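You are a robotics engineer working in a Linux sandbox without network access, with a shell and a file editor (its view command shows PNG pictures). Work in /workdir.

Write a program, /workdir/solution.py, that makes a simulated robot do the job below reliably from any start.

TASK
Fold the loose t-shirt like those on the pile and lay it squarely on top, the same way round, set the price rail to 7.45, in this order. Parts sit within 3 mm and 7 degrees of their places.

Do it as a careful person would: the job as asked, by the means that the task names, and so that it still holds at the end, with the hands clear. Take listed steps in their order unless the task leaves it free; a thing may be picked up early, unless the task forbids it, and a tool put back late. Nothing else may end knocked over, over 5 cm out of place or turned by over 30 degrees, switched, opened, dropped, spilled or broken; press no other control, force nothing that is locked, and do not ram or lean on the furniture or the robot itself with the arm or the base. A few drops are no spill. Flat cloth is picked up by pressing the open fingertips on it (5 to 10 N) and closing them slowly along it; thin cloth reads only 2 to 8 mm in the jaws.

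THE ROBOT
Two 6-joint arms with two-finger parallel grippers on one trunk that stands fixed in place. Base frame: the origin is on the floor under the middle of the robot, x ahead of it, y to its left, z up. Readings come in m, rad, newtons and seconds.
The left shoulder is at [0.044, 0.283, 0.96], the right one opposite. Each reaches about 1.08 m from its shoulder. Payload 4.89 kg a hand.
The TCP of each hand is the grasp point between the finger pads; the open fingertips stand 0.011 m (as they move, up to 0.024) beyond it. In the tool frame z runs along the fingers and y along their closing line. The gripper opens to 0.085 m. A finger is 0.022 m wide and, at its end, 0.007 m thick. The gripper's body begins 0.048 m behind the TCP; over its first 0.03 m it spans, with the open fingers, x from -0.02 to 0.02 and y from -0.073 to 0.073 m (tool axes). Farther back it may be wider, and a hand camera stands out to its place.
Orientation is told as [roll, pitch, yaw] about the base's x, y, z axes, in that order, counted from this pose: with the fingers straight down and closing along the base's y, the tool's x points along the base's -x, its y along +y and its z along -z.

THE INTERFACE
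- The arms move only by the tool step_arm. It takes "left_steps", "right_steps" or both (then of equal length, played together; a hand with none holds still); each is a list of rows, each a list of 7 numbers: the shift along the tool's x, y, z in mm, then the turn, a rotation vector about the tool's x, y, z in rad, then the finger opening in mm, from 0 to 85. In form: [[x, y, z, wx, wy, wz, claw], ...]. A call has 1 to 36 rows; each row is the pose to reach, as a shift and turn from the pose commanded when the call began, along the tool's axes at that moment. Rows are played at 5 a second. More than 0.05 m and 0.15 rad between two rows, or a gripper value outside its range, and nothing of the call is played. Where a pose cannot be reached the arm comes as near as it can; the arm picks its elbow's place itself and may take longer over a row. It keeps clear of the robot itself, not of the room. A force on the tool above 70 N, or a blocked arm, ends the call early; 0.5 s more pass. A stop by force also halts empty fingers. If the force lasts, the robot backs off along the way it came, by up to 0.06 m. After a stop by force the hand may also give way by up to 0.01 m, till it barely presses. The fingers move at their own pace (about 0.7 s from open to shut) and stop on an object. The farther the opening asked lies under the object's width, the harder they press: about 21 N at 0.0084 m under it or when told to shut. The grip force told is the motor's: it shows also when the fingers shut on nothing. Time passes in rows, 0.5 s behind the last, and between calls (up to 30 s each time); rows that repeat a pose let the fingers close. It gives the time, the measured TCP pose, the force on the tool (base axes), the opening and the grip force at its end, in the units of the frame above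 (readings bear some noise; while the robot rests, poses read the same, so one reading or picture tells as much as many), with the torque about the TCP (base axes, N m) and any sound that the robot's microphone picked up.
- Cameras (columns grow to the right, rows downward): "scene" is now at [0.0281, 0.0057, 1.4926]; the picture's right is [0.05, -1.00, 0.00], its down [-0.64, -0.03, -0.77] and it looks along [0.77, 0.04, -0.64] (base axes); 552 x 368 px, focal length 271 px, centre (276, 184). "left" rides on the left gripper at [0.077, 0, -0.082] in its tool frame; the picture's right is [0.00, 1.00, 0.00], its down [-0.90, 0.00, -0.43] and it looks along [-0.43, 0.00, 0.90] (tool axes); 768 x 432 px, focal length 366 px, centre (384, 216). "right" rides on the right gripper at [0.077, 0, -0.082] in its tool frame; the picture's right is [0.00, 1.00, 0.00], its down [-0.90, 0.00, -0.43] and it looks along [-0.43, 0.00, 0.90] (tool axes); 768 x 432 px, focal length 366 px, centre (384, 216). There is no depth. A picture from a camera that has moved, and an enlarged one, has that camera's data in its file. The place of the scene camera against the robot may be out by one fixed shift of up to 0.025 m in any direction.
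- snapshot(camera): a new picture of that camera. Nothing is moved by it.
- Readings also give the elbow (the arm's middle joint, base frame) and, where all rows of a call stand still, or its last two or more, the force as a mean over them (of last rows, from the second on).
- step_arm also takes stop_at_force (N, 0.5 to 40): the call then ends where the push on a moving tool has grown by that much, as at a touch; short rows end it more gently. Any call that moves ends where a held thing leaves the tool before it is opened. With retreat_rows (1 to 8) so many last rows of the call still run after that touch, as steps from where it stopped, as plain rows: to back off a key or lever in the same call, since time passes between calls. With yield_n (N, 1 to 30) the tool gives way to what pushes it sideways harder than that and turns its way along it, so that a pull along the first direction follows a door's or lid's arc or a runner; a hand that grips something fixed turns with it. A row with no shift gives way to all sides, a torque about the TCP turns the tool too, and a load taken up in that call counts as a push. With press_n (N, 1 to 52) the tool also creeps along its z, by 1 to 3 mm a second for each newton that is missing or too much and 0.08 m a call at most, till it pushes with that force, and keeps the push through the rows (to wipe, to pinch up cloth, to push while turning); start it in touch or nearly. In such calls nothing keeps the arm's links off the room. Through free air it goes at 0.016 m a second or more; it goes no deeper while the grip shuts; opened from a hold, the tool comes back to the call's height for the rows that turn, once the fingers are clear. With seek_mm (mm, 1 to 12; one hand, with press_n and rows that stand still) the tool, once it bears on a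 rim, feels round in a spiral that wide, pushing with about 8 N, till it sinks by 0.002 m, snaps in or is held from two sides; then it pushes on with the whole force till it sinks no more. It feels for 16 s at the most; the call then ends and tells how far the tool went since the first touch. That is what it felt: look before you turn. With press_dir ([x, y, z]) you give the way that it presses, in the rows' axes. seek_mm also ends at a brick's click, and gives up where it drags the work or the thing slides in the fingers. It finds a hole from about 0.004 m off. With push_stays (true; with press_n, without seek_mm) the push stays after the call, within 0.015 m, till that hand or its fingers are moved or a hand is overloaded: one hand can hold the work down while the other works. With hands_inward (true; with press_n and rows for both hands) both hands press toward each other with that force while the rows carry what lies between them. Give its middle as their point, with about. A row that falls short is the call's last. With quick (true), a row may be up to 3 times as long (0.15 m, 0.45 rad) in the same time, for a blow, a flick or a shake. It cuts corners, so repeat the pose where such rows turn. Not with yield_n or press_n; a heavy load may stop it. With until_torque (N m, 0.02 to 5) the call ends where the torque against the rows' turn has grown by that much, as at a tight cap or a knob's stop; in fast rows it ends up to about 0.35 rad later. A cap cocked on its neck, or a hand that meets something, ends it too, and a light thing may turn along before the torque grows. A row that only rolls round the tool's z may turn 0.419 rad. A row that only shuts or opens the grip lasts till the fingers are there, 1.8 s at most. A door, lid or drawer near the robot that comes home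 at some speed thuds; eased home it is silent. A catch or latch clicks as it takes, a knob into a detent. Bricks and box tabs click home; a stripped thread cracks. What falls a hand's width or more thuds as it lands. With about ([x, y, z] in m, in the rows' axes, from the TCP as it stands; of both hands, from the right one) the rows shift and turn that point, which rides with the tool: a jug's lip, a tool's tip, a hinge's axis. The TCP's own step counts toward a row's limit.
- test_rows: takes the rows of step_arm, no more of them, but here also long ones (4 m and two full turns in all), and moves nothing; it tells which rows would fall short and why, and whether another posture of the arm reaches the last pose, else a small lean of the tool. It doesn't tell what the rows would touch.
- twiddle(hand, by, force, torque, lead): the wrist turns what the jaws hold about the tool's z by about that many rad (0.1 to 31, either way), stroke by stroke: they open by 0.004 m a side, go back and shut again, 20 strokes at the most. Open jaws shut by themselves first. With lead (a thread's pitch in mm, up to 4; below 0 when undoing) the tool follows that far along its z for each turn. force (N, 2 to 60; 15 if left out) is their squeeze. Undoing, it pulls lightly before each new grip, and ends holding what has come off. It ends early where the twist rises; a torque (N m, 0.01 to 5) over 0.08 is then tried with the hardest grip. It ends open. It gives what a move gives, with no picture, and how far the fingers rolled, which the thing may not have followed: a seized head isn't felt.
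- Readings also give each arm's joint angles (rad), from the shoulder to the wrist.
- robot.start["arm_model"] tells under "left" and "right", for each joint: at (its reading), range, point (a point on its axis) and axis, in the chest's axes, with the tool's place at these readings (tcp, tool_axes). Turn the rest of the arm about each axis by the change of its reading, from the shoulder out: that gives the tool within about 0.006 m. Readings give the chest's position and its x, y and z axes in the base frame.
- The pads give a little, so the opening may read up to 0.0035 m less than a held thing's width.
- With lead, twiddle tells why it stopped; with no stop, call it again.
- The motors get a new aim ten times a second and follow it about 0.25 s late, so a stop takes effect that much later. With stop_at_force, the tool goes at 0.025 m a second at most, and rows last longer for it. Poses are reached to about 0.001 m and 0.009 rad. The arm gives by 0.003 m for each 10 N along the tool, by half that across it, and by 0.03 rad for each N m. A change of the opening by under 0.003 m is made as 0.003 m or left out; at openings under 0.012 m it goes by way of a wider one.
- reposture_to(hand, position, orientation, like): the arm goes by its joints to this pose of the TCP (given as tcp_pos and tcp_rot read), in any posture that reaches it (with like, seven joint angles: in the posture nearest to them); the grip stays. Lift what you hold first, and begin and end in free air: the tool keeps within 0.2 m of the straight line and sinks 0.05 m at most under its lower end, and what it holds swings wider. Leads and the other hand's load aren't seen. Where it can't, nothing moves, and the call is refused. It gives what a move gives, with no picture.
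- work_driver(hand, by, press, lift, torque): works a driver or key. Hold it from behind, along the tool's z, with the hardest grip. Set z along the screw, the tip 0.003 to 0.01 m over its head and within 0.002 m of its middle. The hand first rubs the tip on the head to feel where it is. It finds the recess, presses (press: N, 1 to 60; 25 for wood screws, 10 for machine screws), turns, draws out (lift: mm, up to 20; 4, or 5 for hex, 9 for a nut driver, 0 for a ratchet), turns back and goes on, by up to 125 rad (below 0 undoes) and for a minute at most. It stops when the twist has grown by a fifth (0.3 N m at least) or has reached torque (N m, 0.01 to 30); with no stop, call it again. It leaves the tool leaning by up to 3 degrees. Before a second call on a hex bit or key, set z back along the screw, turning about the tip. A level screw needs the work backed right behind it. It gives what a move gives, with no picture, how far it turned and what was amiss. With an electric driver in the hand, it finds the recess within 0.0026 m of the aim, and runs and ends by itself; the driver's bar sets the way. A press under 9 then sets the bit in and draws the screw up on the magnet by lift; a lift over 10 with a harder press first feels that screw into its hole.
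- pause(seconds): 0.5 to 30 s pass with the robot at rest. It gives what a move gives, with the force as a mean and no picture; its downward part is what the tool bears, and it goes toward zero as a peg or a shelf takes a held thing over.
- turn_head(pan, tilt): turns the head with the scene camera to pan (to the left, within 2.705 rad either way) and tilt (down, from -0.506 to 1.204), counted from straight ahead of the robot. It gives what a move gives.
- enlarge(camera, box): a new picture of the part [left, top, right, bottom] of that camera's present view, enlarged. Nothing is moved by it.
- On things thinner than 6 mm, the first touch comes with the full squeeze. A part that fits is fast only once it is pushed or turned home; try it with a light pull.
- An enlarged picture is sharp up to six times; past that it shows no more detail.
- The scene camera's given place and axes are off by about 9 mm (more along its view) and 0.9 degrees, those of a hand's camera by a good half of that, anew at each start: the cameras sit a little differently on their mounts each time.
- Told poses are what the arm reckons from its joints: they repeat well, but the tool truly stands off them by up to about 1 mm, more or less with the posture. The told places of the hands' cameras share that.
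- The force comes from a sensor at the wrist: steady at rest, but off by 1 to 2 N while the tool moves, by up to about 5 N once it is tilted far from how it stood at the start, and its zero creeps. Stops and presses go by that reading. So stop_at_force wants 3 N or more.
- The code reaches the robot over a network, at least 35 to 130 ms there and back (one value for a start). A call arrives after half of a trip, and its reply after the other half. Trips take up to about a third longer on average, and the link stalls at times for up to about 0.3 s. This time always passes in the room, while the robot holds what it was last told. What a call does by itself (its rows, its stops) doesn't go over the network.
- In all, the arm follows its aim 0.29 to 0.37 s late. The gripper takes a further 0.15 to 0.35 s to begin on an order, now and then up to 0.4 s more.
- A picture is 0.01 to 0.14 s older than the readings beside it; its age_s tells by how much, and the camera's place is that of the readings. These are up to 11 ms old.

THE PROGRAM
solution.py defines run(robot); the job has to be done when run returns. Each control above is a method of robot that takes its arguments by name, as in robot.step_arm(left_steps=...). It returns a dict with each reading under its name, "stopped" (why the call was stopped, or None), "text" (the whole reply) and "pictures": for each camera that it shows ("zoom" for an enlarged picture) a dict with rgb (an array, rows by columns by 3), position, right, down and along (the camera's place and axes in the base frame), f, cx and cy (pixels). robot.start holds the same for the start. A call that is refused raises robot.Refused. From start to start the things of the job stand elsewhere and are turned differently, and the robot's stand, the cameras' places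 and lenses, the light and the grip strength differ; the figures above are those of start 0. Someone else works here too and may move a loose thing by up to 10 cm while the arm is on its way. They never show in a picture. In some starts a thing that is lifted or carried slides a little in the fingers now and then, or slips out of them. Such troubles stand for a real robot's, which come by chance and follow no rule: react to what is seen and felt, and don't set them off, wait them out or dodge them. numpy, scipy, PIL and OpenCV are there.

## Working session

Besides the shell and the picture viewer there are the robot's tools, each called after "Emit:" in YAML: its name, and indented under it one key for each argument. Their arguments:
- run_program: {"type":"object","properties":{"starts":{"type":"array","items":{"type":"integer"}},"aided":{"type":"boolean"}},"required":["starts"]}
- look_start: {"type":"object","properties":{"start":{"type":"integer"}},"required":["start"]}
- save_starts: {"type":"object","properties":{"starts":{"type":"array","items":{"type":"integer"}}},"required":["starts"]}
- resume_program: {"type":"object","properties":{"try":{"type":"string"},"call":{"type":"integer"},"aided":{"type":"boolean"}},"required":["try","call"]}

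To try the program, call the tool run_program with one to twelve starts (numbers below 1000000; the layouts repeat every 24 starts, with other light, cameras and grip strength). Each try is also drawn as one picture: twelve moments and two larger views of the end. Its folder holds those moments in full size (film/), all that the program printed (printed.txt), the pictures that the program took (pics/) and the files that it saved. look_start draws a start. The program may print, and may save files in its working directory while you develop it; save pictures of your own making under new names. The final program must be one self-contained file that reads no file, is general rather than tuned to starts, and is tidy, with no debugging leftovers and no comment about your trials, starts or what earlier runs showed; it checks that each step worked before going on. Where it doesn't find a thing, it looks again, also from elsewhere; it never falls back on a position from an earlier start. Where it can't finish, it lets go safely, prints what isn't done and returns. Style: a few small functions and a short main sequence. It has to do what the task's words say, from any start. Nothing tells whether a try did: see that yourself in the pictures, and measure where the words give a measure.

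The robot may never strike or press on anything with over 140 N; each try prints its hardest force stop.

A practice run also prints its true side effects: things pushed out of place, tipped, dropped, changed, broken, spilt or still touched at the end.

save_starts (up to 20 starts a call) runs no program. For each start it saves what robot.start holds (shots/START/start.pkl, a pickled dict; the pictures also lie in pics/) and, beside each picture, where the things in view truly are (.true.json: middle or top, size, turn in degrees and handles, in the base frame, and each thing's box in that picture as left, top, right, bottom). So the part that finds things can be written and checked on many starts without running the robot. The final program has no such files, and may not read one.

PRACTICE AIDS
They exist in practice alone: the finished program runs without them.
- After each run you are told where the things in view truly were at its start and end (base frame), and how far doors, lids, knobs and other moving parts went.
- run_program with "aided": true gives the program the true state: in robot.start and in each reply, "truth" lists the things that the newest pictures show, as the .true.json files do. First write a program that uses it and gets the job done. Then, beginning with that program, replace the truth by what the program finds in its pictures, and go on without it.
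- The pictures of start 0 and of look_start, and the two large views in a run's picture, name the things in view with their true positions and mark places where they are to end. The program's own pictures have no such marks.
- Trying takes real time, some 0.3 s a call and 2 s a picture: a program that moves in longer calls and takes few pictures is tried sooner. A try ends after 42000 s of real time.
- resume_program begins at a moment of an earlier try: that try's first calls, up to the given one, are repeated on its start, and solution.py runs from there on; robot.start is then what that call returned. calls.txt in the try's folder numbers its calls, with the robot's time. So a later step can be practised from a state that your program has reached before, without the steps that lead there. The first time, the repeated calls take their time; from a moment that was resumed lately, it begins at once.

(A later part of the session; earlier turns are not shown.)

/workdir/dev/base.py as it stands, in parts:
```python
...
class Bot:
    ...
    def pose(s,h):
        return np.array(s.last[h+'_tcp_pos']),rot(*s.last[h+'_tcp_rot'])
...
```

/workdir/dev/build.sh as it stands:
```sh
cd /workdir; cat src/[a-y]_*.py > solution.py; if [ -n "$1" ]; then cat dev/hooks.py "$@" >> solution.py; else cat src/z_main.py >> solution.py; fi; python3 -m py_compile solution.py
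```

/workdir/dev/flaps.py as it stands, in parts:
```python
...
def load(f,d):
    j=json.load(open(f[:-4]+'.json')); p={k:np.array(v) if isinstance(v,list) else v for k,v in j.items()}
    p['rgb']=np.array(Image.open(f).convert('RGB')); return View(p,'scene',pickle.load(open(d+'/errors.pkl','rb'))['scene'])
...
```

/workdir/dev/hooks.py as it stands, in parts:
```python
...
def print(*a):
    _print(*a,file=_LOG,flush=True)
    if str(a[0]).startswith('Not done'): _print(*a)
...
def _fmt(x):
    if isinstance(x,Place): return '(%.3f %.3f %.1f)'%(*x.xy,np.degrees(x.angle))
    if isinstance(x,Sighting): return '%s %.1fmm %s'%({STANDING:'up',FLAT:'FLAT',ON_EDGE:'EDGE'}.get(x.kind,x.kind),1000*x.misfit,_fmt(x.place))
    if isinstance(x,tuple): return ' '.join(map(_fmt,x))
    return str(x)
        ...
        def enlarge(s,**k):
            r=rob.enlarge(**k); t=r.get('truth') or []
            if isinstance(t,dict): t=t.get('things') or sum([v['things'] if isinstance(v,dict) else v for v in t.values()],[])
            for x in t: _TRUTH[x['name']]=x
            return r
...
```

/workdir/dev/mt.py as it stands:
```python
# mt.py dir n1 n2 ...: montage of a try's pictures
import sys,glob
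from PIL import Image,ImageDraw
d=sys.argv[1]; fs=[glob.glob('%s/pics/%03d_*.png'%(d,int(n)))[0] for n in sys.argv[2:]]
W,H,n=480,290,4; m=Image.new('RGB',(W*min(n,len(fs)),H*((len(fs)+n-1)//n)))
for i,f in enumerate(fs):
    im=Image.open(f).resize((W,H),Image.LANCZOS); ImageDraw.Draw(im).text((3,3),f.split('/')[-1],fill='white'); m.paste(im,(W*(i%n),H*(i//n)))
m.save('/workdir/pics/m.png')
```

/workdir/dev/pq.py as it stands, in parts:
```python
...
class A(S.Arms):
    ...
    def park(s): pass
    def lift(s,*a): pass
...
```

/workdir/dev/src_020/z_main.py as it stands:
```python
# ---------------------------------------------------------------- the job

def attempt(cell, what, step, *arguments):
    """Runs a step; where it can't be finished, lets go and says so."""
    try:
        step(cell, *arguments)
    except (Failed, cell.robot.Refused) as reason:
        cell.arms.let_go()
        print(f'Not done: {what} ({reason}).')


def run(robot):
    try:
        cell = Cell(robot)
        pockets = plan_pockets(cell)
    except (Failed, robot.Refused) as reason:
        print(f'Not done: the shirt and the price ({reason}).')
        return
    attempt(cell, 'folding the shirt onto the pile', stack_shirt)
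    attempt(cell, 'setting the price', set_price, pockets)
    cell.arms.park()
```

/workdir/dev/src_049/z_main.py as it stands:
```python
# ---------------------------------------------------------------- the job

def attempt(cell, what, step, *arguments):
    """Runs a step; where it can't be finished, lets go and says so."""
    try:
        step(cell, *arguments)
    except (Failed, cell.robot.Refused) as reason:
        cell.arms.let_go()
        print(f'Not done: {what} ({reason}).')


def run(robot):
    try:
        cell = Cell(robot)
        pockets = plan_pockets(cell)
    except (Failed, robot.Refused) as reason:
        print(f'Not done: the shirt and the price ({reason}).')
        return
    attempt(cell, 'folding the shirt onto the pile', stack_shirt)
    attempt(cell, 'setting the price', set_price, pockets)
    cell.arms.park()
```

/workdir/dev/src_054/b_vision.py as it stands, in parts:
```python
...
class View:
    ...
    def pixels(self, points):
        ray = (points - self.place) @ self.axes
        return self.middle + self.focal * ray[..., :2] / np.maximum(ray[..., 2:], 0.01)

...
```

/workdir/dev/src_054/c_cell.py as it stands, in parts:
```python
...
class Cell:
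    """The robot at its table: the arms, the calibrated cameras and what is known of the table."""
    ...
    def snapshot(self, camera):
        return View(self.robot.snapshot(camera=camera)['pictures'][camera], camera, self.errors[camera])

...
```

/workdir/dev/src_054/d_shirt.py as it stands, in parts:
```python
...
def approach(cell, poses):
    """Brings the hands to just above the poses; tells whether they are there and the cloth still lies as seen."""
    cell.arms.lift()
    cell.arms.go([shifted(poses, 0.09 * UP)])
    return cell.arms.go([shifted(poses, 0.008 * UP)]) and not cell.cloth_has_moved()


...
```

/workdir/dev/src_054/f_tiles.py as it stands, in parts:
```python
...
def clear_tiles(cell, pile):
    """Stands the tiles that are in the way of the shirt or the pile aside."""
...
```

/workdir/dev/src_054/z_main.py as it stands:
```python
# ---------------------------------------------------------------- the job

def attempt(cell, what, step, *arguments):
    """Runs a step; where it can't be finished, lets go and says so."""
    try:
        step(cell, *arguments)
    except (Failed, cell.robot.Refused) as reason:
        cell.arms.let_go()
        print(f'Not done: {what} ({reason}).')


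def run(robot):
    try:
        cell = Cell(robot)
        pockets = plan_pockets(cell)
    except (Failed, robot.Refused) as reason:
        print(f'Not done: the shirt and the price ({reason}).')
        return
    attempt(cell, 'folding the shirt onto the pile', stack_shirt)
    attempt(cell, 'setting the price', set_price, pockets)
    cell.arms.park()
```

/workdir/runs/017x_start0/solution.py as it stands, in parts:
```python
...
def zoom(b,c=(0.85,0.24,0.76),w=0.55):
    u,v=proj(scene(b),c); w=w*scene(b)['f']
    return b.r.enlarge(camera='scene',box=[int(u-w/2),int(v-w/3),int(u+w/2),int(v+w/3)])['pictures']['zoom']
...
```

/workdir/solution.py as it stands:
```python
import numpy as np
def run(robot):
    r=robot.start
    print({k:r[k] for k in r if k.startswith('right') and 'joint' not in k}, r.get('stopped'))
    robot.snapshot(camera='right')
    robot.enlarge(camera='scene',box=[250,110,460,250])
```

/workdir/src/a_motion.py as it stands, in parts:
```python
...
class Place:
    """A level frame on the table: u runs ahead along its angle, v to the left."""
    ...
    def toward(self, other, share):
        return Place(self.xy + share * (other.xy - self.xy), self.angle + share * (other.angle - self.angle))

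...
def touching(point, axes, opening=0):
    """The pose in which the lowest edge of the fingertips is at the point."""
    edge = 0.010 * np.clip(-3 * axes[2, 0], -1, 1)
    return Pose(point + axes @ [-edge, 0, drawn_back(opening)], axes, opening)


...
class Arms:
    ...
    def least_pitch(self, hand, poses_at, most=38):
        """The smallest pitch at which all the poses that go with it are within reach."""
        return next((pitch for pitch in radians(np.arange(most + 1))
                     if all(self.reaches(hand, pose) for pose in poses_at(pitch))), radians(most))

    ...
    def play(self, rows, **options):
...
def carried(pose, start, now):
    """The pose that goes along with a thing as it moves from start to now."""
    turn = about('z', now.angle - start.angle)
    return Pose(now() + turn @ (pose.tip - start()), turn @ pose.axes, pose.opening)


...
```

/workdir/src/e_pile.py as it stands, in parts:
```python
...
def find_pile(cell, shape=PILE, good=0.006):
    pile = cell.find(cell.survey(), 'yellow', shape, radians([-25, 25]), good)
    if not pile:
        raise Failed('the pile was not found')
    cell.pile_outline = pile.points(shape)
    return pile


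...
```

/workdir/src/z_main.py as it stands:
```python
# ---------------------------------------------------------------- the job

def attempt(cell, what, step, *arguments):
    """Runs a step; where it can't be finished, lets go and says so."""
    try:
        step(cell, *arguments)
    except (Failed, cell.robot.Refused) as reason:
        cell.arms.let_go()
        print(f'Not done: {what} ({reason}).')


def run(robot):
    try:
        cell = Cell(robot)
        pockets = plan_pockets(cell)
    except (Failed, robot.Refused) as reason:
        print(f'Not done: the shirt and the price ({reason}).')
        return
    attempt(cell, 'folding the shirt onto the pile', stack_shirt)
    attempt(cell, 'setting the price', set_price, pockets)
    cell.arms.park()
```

View /workdir/pics/m.png

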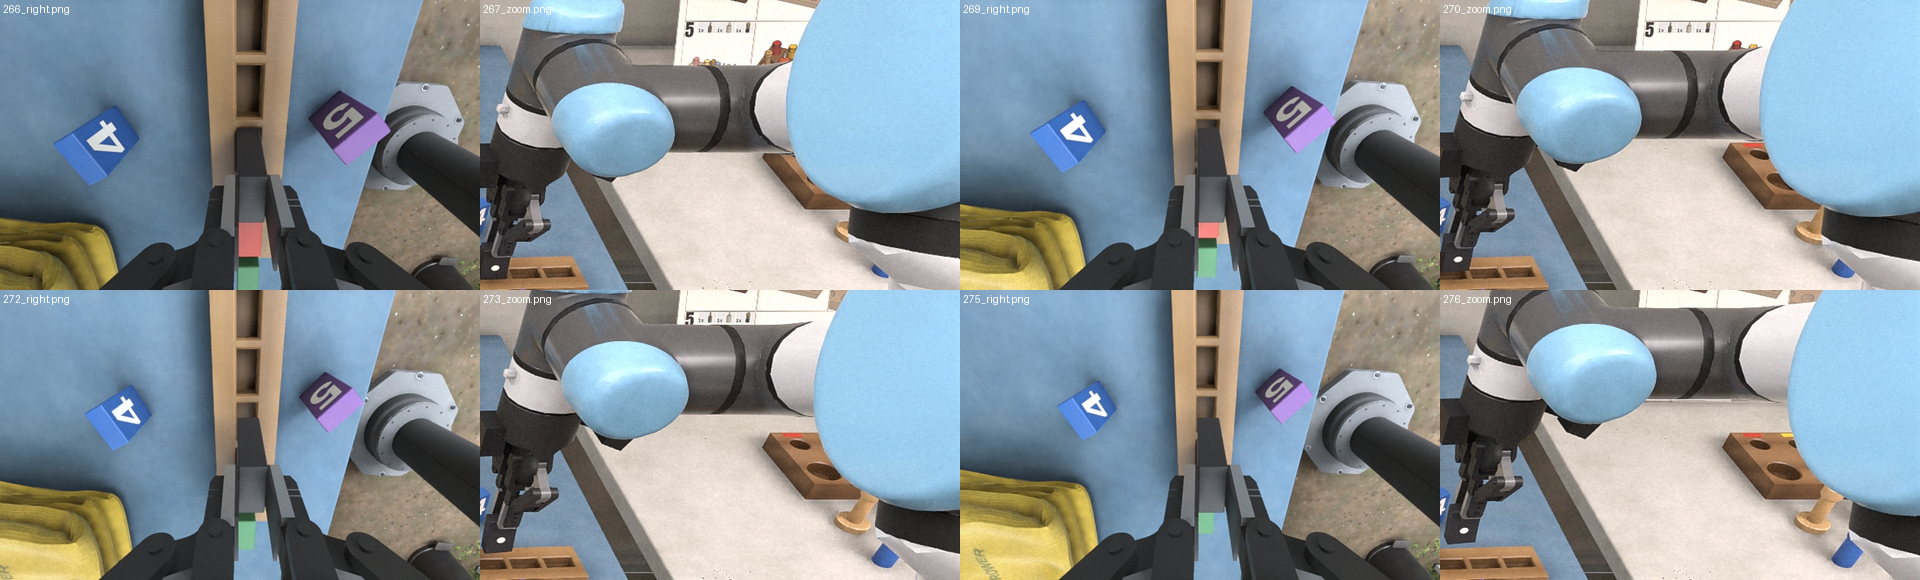

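```bash
cd /workdir && cp dev/final_055.py solution.py; for s in 2022 2043; do d=runs/055_start$s; python3 - $d <<'E'
import sys,glob,json
fs=sorted(glob.glob(sys.argv[1]+'/pics/*zoom.json'),key=lambda f:int(f.split('/')[-1].split('_')[0]))
print(' '.join('%s:%d'%(f.split('/')[-1][:3],json.load(open(f)).get('f',0) or [v for k,v in json.load(open(f)).items() if 'focal' in k][0]) for f in fs))
E
done
```

```text
004:687 005:687 018:687 025:687 026:1106 027:687 028:687 041:687 046:687 062:687 067:687 080:687 096:687 101:687 108:687 123:687 130:687 134:687 140:687 143:687 152:687 156:687 161:687 165:687 172:687 175:687 181:687 191:687 194:687 199:687 200:687 203:687 208:687 209:687 210:687 213:687 218:919 223:687 226:687 231:687 233:687 239:687 240:687 241:1362 243:687 244:687 245:687 266:687 267:687 268:687 290:687 291:687 292:687 311:687 312:687 313:687 332:687 333:687 334:687 355:687 356:1362
004:685 005:689 019:689 025:689 026:1099 027:689 028:689 042:689 047:689 063:689 068:689 084:689 089:689 097:689 110:689 118:689 133:689 138:685 141:685 146:685 149:685 156:685 160:685 165:685 168:685 175:685 178:685 184:685 194:685 198:685 202:685 203:689 206:689 211:685 212:689 215:689 220:685 223:685 227:685 228:689 229:685 232:685 237:917 243:689 245:689 250:689 252:689 258:689 260:689 265:689 268:689 273:689 274:689 275:1370 276:689 277:689 278:689 297:689 298:689 299:689 318:689 319:689 320:689 342:689 343:689 344:689 364:689 365:689 366:689 387:689 388:1370 389:689 390:689 391:689 412:689 413:1370
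```

```bash
cd /workdir && cat > dev/tv.py <<'E'
# tv.py dir:n ... : top-down rectified views (height h) of zoom pictures, around the yellow patches
import sys,glob,json,numpy as np,cv2
from PIL import Image,ImageDraw
ims=[]
for a in sys.argv[1:]:
    d,n,*r=a.split(':'); f=glob.glob('runs/%s*/pics/%03d_*.png'%(d,int(n)))[0]
    im=Image.open(f).convert('RGB'); A=np.array(im).astype(int)
    y=(A[...,0]>A[...,2]+70)&(A[...,1]>A[...,2]+50)&(A[...,0]>150)
    k,lab,st,c=cv2.connectedComponentsWithStats(y.astype(np.uint8)); big=[i for i in range(1,k) if st[i,4]>1500]
    big.sort(key=lambda i:c[i,0]); i=big[int(r[0]) if r else -1]
    x0,y0,w,h=st[i,:4]; s=max(w,h)*0.68; cx,cy=x0+w/2,y0+h/2
    o=im.crop((cx-s,cy-s*0.85,cx+s,cy+s*0.85)).resize((400,340),Image.LANCZOS); ImageDraw.Draw(o).text((3,3),a,fill='white'); ims.append(o)
n=min(4,len(ims)); m=Image.new('RGB',(400*n,340*((len(ims)+n-1)//n)))
for i,o in enumerate(ims): m.paste(o,(400*(i%n),340*(i//n)))
m.save('pics/m.png')
E
A=055_start2022; B=055_start2043; python3 dev/tv.py $A:209 $A:210:0 $A:218 $A:223 $A:231 $A:239 $A:241 $B:228 $B:229:0 $B:237 $B:243 $B:250 $B:258 $B:265 $B:273 $B:275
```

```text
(no output)
```

View /workdir/pics/m.png

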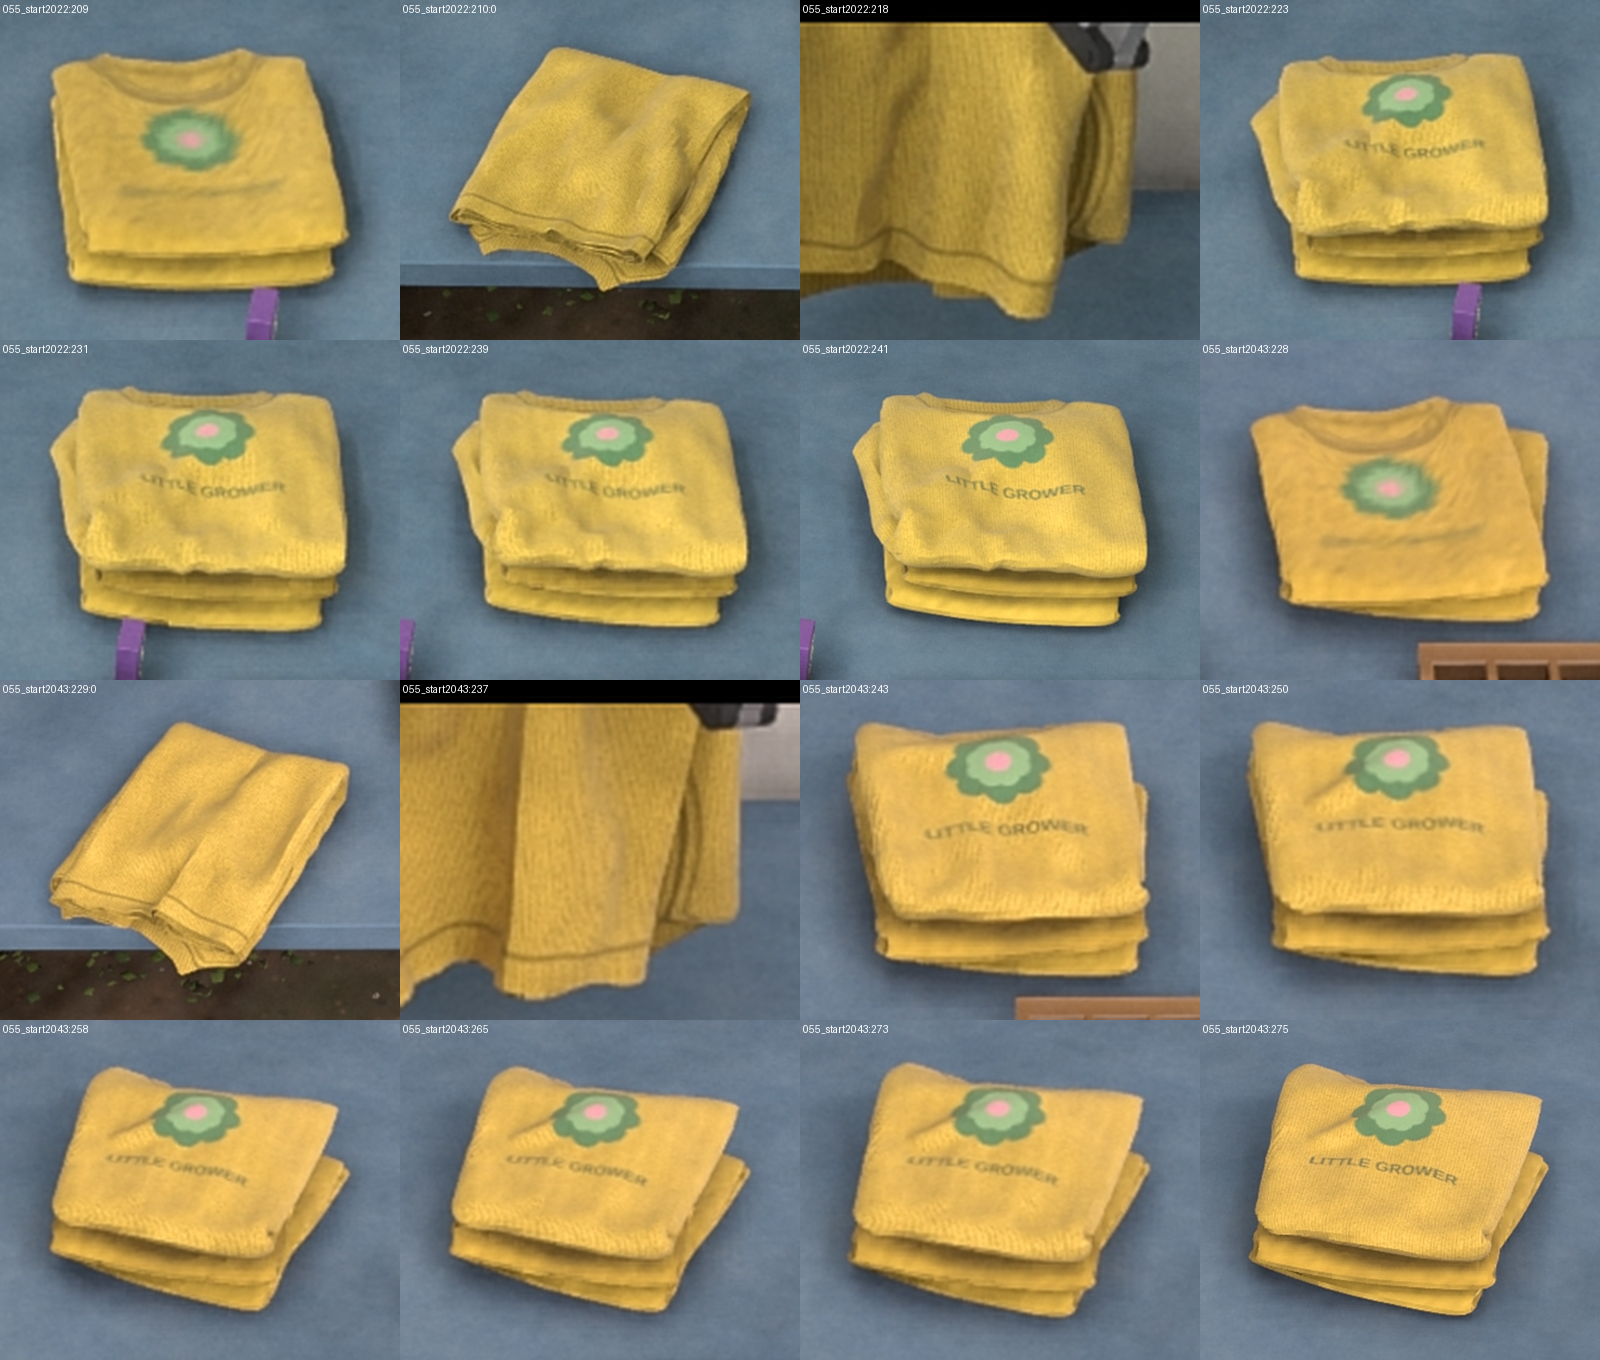

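```bash
cd /workdir && python3 dev/mt.py runs/055_start2022 130 140 152 161 172 181 191 199; cp pics/m.png pics/m1.png; python3 dev/mt.py runs/055_start2043 184 194 202 203 212 215 227 228; cp pics/m.png pics/m2.png; python3 -c "
from PIL import Image
a,b=Image.open('pics/m1.png'),Image.open('pics/m2.png'); m=Image.new('RGB',(a.width,a.height*2)); m.paste(a,(0,0)); m.paste(b,(0,a.height)); m.save('pics/m.png')"
```

```text
(no output)
```

View /workdir/pics/m.png

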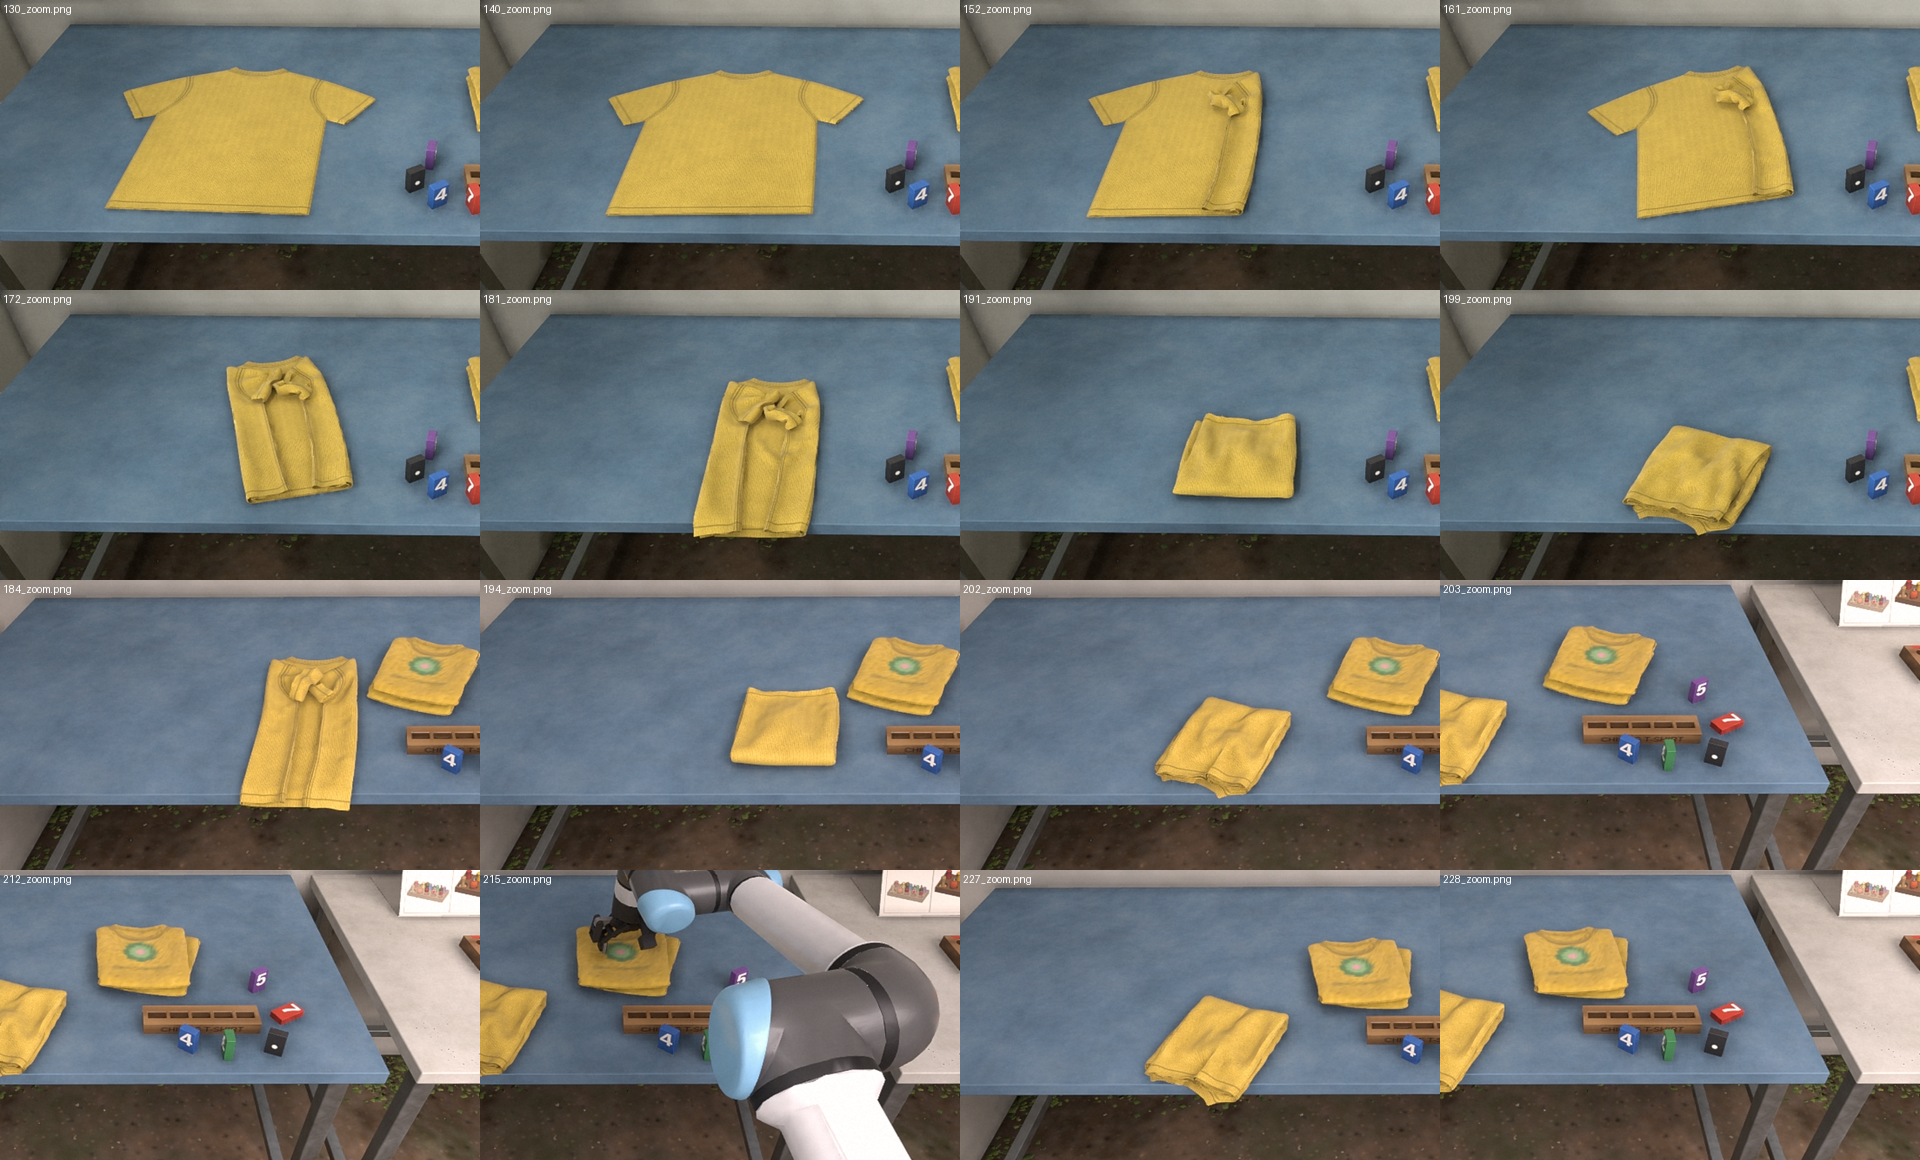

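```bash
cd /workdir && cat > dev/pd.py <<'E'
# pd.py dirs: args for tv.py: the pile just before the laying
import sys,glob,json
out=[]
for d in sys.argv[1:]:
    fs=sorted(glob.glob(d+'/pics/*zoom.json'),key=lambda f:int(f.split('/')[-1].split('_')[0]))
    F=[json.load(open(f)) for f in fs]; key=[k for k in F[0] if k=='f' or 'focal' in k][0]; base=F[1][key]
    i=[k for k,x in enumerate(F) if 1.28<x[key]/base<1.4]
    if not i: continue
    N=[int(f.split('/')[-1].split('_')[0]) for f in fs]
    out.append('%s:%d'%(d.split('/')[-1],N[i[0]-3]))
print(' '.join(out))
E
python3 dev/tv.py $(python3 dev/pd.py runs/055_start203[456] runs/055_start2040 runs/055_start2028 runs/055_start2033 runs/054_start201[01289] runs/053_start1011 runs/053_start1035 runs/052_start1011 runs/053_start1026 runs/053_start1051 runs/050_start200[5] runs/047_start1069 runs/045_start1035 runs/045_start1045)
```

```text
(no output)
```

View /workdir/pics/m.png

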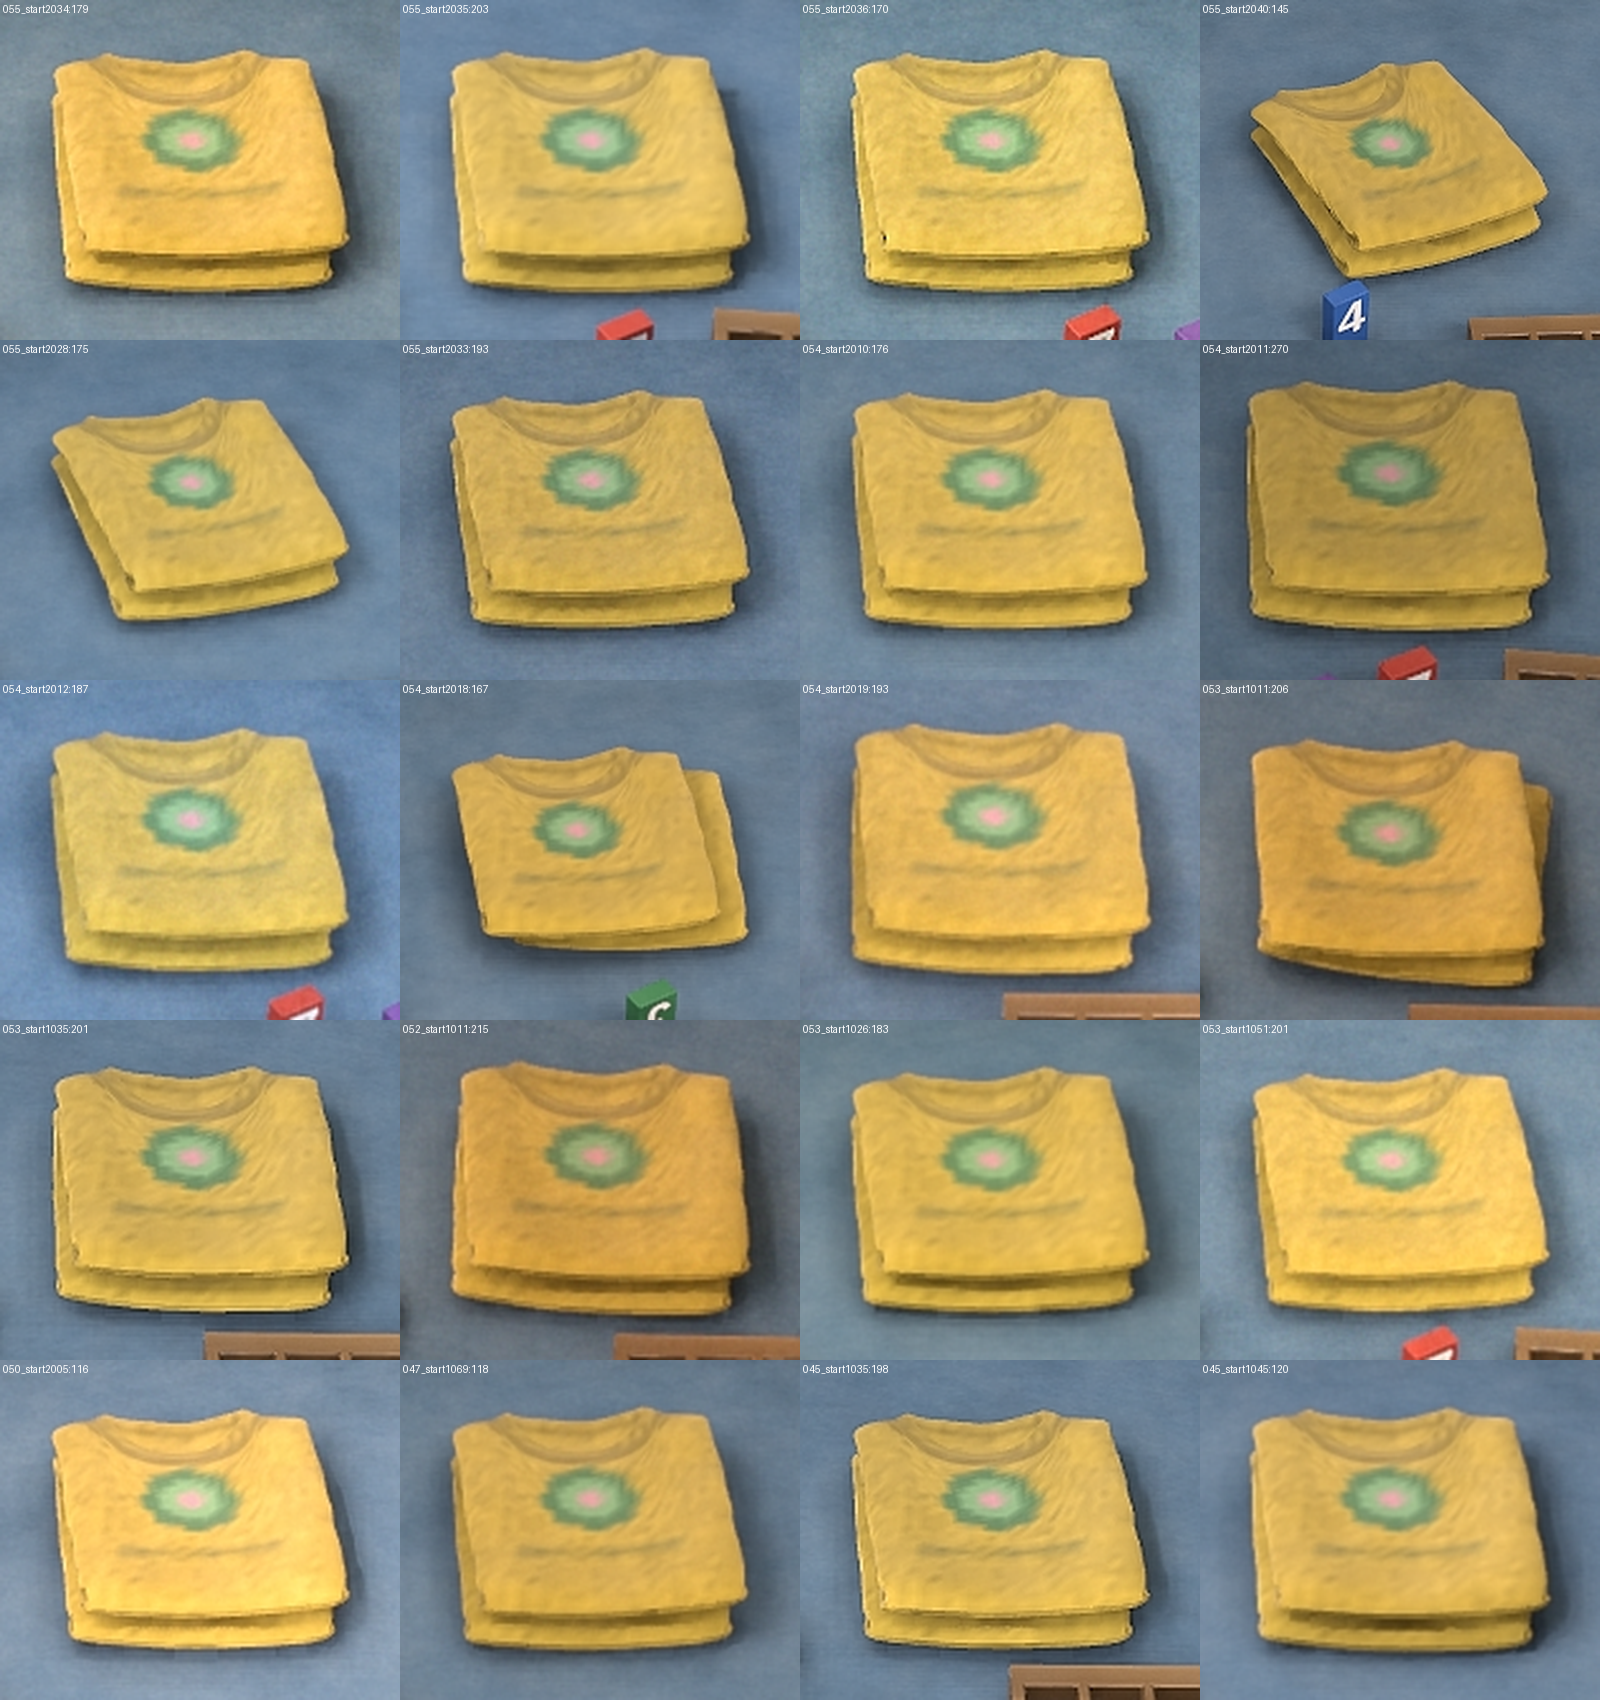

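```bash
cd /workdir && cat > dev/g20.py <<'E'
def both(cell):
    cell.arms.park()
    r = cell.robot.snapshot(camera='scene')
    h = cell.overview.focal
    box = cell.overview.pixels(np.array([0.96, -0.13, 0]))
    r = cell.robot.enlarge(camera='scene', box=[int(box[0]-70), int(box[1]-47), int(box[0]+70), int(box[1]+47)])
    t = r.get('truth') or []
    if isinstance(t, dict): t = t.get('things') or sum([v['things'] if isinstance(v, dict) else v for v in t.values()], [])
    P = sorted([x for x in t if x['name'].startswith('folded')], key=lambda x: -x['centre'][2])
    return [Place(x['centre'], radians(x['yaw'] + 90)) for x in P]

def slide2(cell, hand, point, heading, path, wait, force, step):
    arms = cell.arms
    def poses_at(pitch):
        return [carried(touching(point, aim(heading, pitch), 85), path[0], place) for place in path]
    pitch = arms.least_pitch(hand, poses_at)
    approach(cell, {hand: poses_at(pitch)[0]})
    places = [path[0]] * wait
    for a, b in zip(path, path[1:]):
        count = 1 + int(max(np.linalg.norm(b.xy - a.xy) / step, abs(b.angle - a.angle) / (9 * step)))
        places += [a.toward(b, i / count) for i in range(1, count + 1)]
    z = arms.pose[hand].tip[2]
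    arms.play([{hand: carried(arms.pose[hand], path[0], place)} for place in (places + path[-1:])[:36]], press_n=force)
    print('   pitch %.0f sank %.1f' % (np.degrees(pitch), 1000 * (z - arms.pose[hand].tip[2])), arms.reply[hand + '_contact_force'], len(places))
    arms.lift()

def show(P):
    if len(P) < 2: return str([_fmt(p) for p in P])
    d = P[0]() - P[1]()
    return '%s upper-lower u %.0f v %.0f a %.0f' % (_fmt(P[0]), 1000 * d @ P[1].u, 1000 * d @ P[1].v, np.degrees(P[0].angle - P[1].angle))

def run(robot):
    cell = Cell(robot)
    home = find_pile(cell)
    clear_tiles(cell, home)
    print(show(both(cell)))
    easy = Place((min(home.xy[0], 0.945), -0.07), np.clip(home.angle, radians(4), radians(13)))
    for wait, force, step in [(4, 10, 0.015), (10, 10, 0.015), (10, 20, 0.015), (10, 10, 0.008), (10, 5, 0.015)]:
        for goal in (easy, home):
            pile = find_pile(cell, PILE, 0.012)
            slide2(cell, 'right', pile(-0.01, 0, PILE_HEIGHT - 0.004), 0.3, [pile, goal], wait, force, step)
            print(wait, force, step, show(both(cell)))
E
bash dev/build.sh dev/g20.py
```

```text
(no output)
```

Emit:
run_program:
  starts: [2018,2043,1011]
  aided: true

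```text
start 2018: the program ran to its end; ended at 328 s after 185 calls; force stops 0; side effects: none; picture: runs/059_start2018/film.png
truly, at the start (base frame, m): yellow t-shirt middle [0.891, 0.198, 0.742], its own corners (two of the hem, then the upper outer ends) [[0.657, 0.035, 0.742], [0.662, 0.368, 0.742], [1.01, 0.448, 0.743], [1.002, -0.057, 0.743]], the middle of its top edge [1.094, 0.194, 0.742], 100% lying open; price rail middle [0.715, -0.324, 0.753], turned -97.0 degrees; green pound tile middle [0.675, -0.054, 0.766], turned -147.0 degrees; red seven tile middle [0.695, -0.152, 0.766], turned 82.0 degrees; black point tile middle [0.653, -0.463, 0.766], turned 44.0 degrees; blue four tile middle [0.631, -0.044, 0.766], turned 72.0 degrees; purple five tile middle [0.649, -0.337, 0.766], turned -95.0 degrees
truly, at the end (base frame, m): yellow t-shirt middle [0.891, 0.199, 0.743], its own corners (two of the hem, then the upper outer ends) [[0.658, 0.035, 0.742], [0.662, 0.368, 0.742], [1.01, 0.448, 0.742], [0.975, -0.018, 0.745]], the middle of its top edge [1.094, 0.194, 0.742], 100% lying open; price rail middle [0.715, -0.324, 0.753], turned -97.0 degrees; green pound tile middle [0.758, -0.098, 0.766], turned 120.0 degrees; red seven tile middle [0.695, -0.152, 0.766], turned 82.0 degrees; black point tile middle [0.653, -0.463, 0.766], turned 44.0 degrees; blue four tile middle [0.708, -0.093, 0.766], turned -60.0 degrees; purple five tile middle [0.649, -0.337, 0.766], turned -95.0 degrees; blue seed tube middle [0.736, -0.9, 0.769], turned -90.0 degrees

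start 2043: the program ran to its end; ended at 336 s after 193 calls; force stops 0; side effects: none; picture: runs/059_start2043/film.png
truly, at the start (base frame, m): yellow t-shirt middle [0.959, 0.345, 0.742], its own corners (two of the hem, then the upper outer ends) [[0.709, 0.207, 0.742], [0.749, 0.538, 0.742], [1.104, 0.582, 0.743], [1.043, 0.081, 0.743]], the middle of its top edge [1.161, 0.32, 0.742], 100% lying open; price rail middle [0.77, -0.16, 0.753], turned -90.0 degrees; green pound tile middle [0.691, -0.195, 0.766], turned 0.0 degrees; red seven tile middle [0.714, -0.028, 0.766], turned -56.0 degrees; black point tile middle [0.698, -0.274, 0.766], turned -115.0 degrees; blue four tile middle [0.707, -0.133, 0.766], turned -127.0 degrees; purple five tile middle [0.811, 0.099, 0.766], turned -137.0 degrees
truly, at the end (base frame, m): yellow t-shirt middle [0.959, 0.345, 0.742], its own corners (two of the hem, then the upper outer ends) [[0.709, 0.207, 0.742], [0.749, 0.538, 0.742], [1.104, 0.582, 0.743], [1.043, 0.081, 0.743]], the middle of its top edge [1.161, 0.32, 0.742], 100% lying open; price rail middle [0.77, -0.16, 0.753], turned -90.0 degrees; green pound tile middle [0.691, -0.195, 0.766], turned 0.0 degrees; red seven tile middle [0.871, -0.277, 0.766], turned -60.0 degrees; black point tile middle [0.698, -0.274, 0.766], turned -115.0 degrees; blue four tile middle [0.707, -0.133, 0.766], turned -127.0 degrees; purple five tile middle [0.801, -0.327, 0.755], turned -143.0 degrees; blue seed tube middle [0.786, -0.75, 0.769], turned -90.0 degrees; dust blower middle [0.786, -0.816, 0.782], turned -90.0 degrees; soil tamper middle [0.853, -0.75, 0.775], turned -90.0 degrees; purple seed tube middle [0.719, -0.882, 0.769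], turned -90.0 degrees; red seed tube middle [0.786, -0.882, 0.769], turned -90.0 degrees

start 1011: the program ran to its end; ended at 332 s after 194 calls; force stops 0; side effects: none; picture: runs/059_start1011/film.png
truly, at the start (base frame, m): yellow t-shirt middle [0.959, 0.345, 0.742], its own corners (two of the hem, then the upper outer ends) [[0.709, 0.207, 0.742], [0.749, 0.538, 0.742], [1.104, 0.582, 0.743], [1.043, 0.081, 0.743]], the middle of its top edge [1.161, 0.32, 0.742], 100% lying open; price rail middle [0.77, -0.16, 0.753], turned -90.0 degrees; green pound tile middle [0.691, -0.195, 0.766], turned 0.0 degrees; red seven tile middle [0.714, -0.028, 0.766], turned -56.0 degrees; black point tile middle [0.698, -0.274, 0.766], turned -115.0 degrees; blue four tile middle [0.707, -0.133, 0.766], turned -127.0 degrees; purple five tile middle [0.811, 0.099, 0.766], turned -137.0 degrees; folded yellow t-shirt middle [0.98, -0.108, 0.771], turned -108.0 degrees; folded yellow t-shirt middle [0.978, -0.103, 0.75], turned -111.0 degrees
truly, at the end (base frame, m): yellow t-shirt middle [0.959, 0.345, 0.742], its own corners (two of the hem, then the upper outer ends) [[0.709, 0.207, 0.742], [0.749, 0.538, 0.742], [1.104, 0.582, 0.743], [1.043, 0.081, 0.743]], the middle of its top edge [1.161, 0.32, 0.742], 100% lying open; price rail middle [0.77, -0.16, 0.753], turned -90.0 degrees; green pound tile middle [0.691, -0.195, 0.766], turned 0.0 degrees; red seven tile middle [0.87, -0.279, 0.766], turned -60.0 degrees; black point tile middle [0.698, -0.274, 0.766], turned -115.0 degrees; blue four tile middle [0.707, -0.133, 0.766], turned -127.0 degrees; purple five tile middle [0.796, -0.318, 0.766], turned -60.0 degrees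; blue seed tube middle [0.786, -0.75, 0.769], turned -90.0 degrees; dust blower middle [0.786, -0.816, 0.782], turned -90.0 degrees; soil tamper middle [0.853, -0.75, 0.775], turned -90.0 degrees; purple seed tube middle [0.719, -0.882, 0.769], turned -90.0 degrees; red seed tube middle [0.786, -0.882, 0.769], turned -90.0 degrees
```

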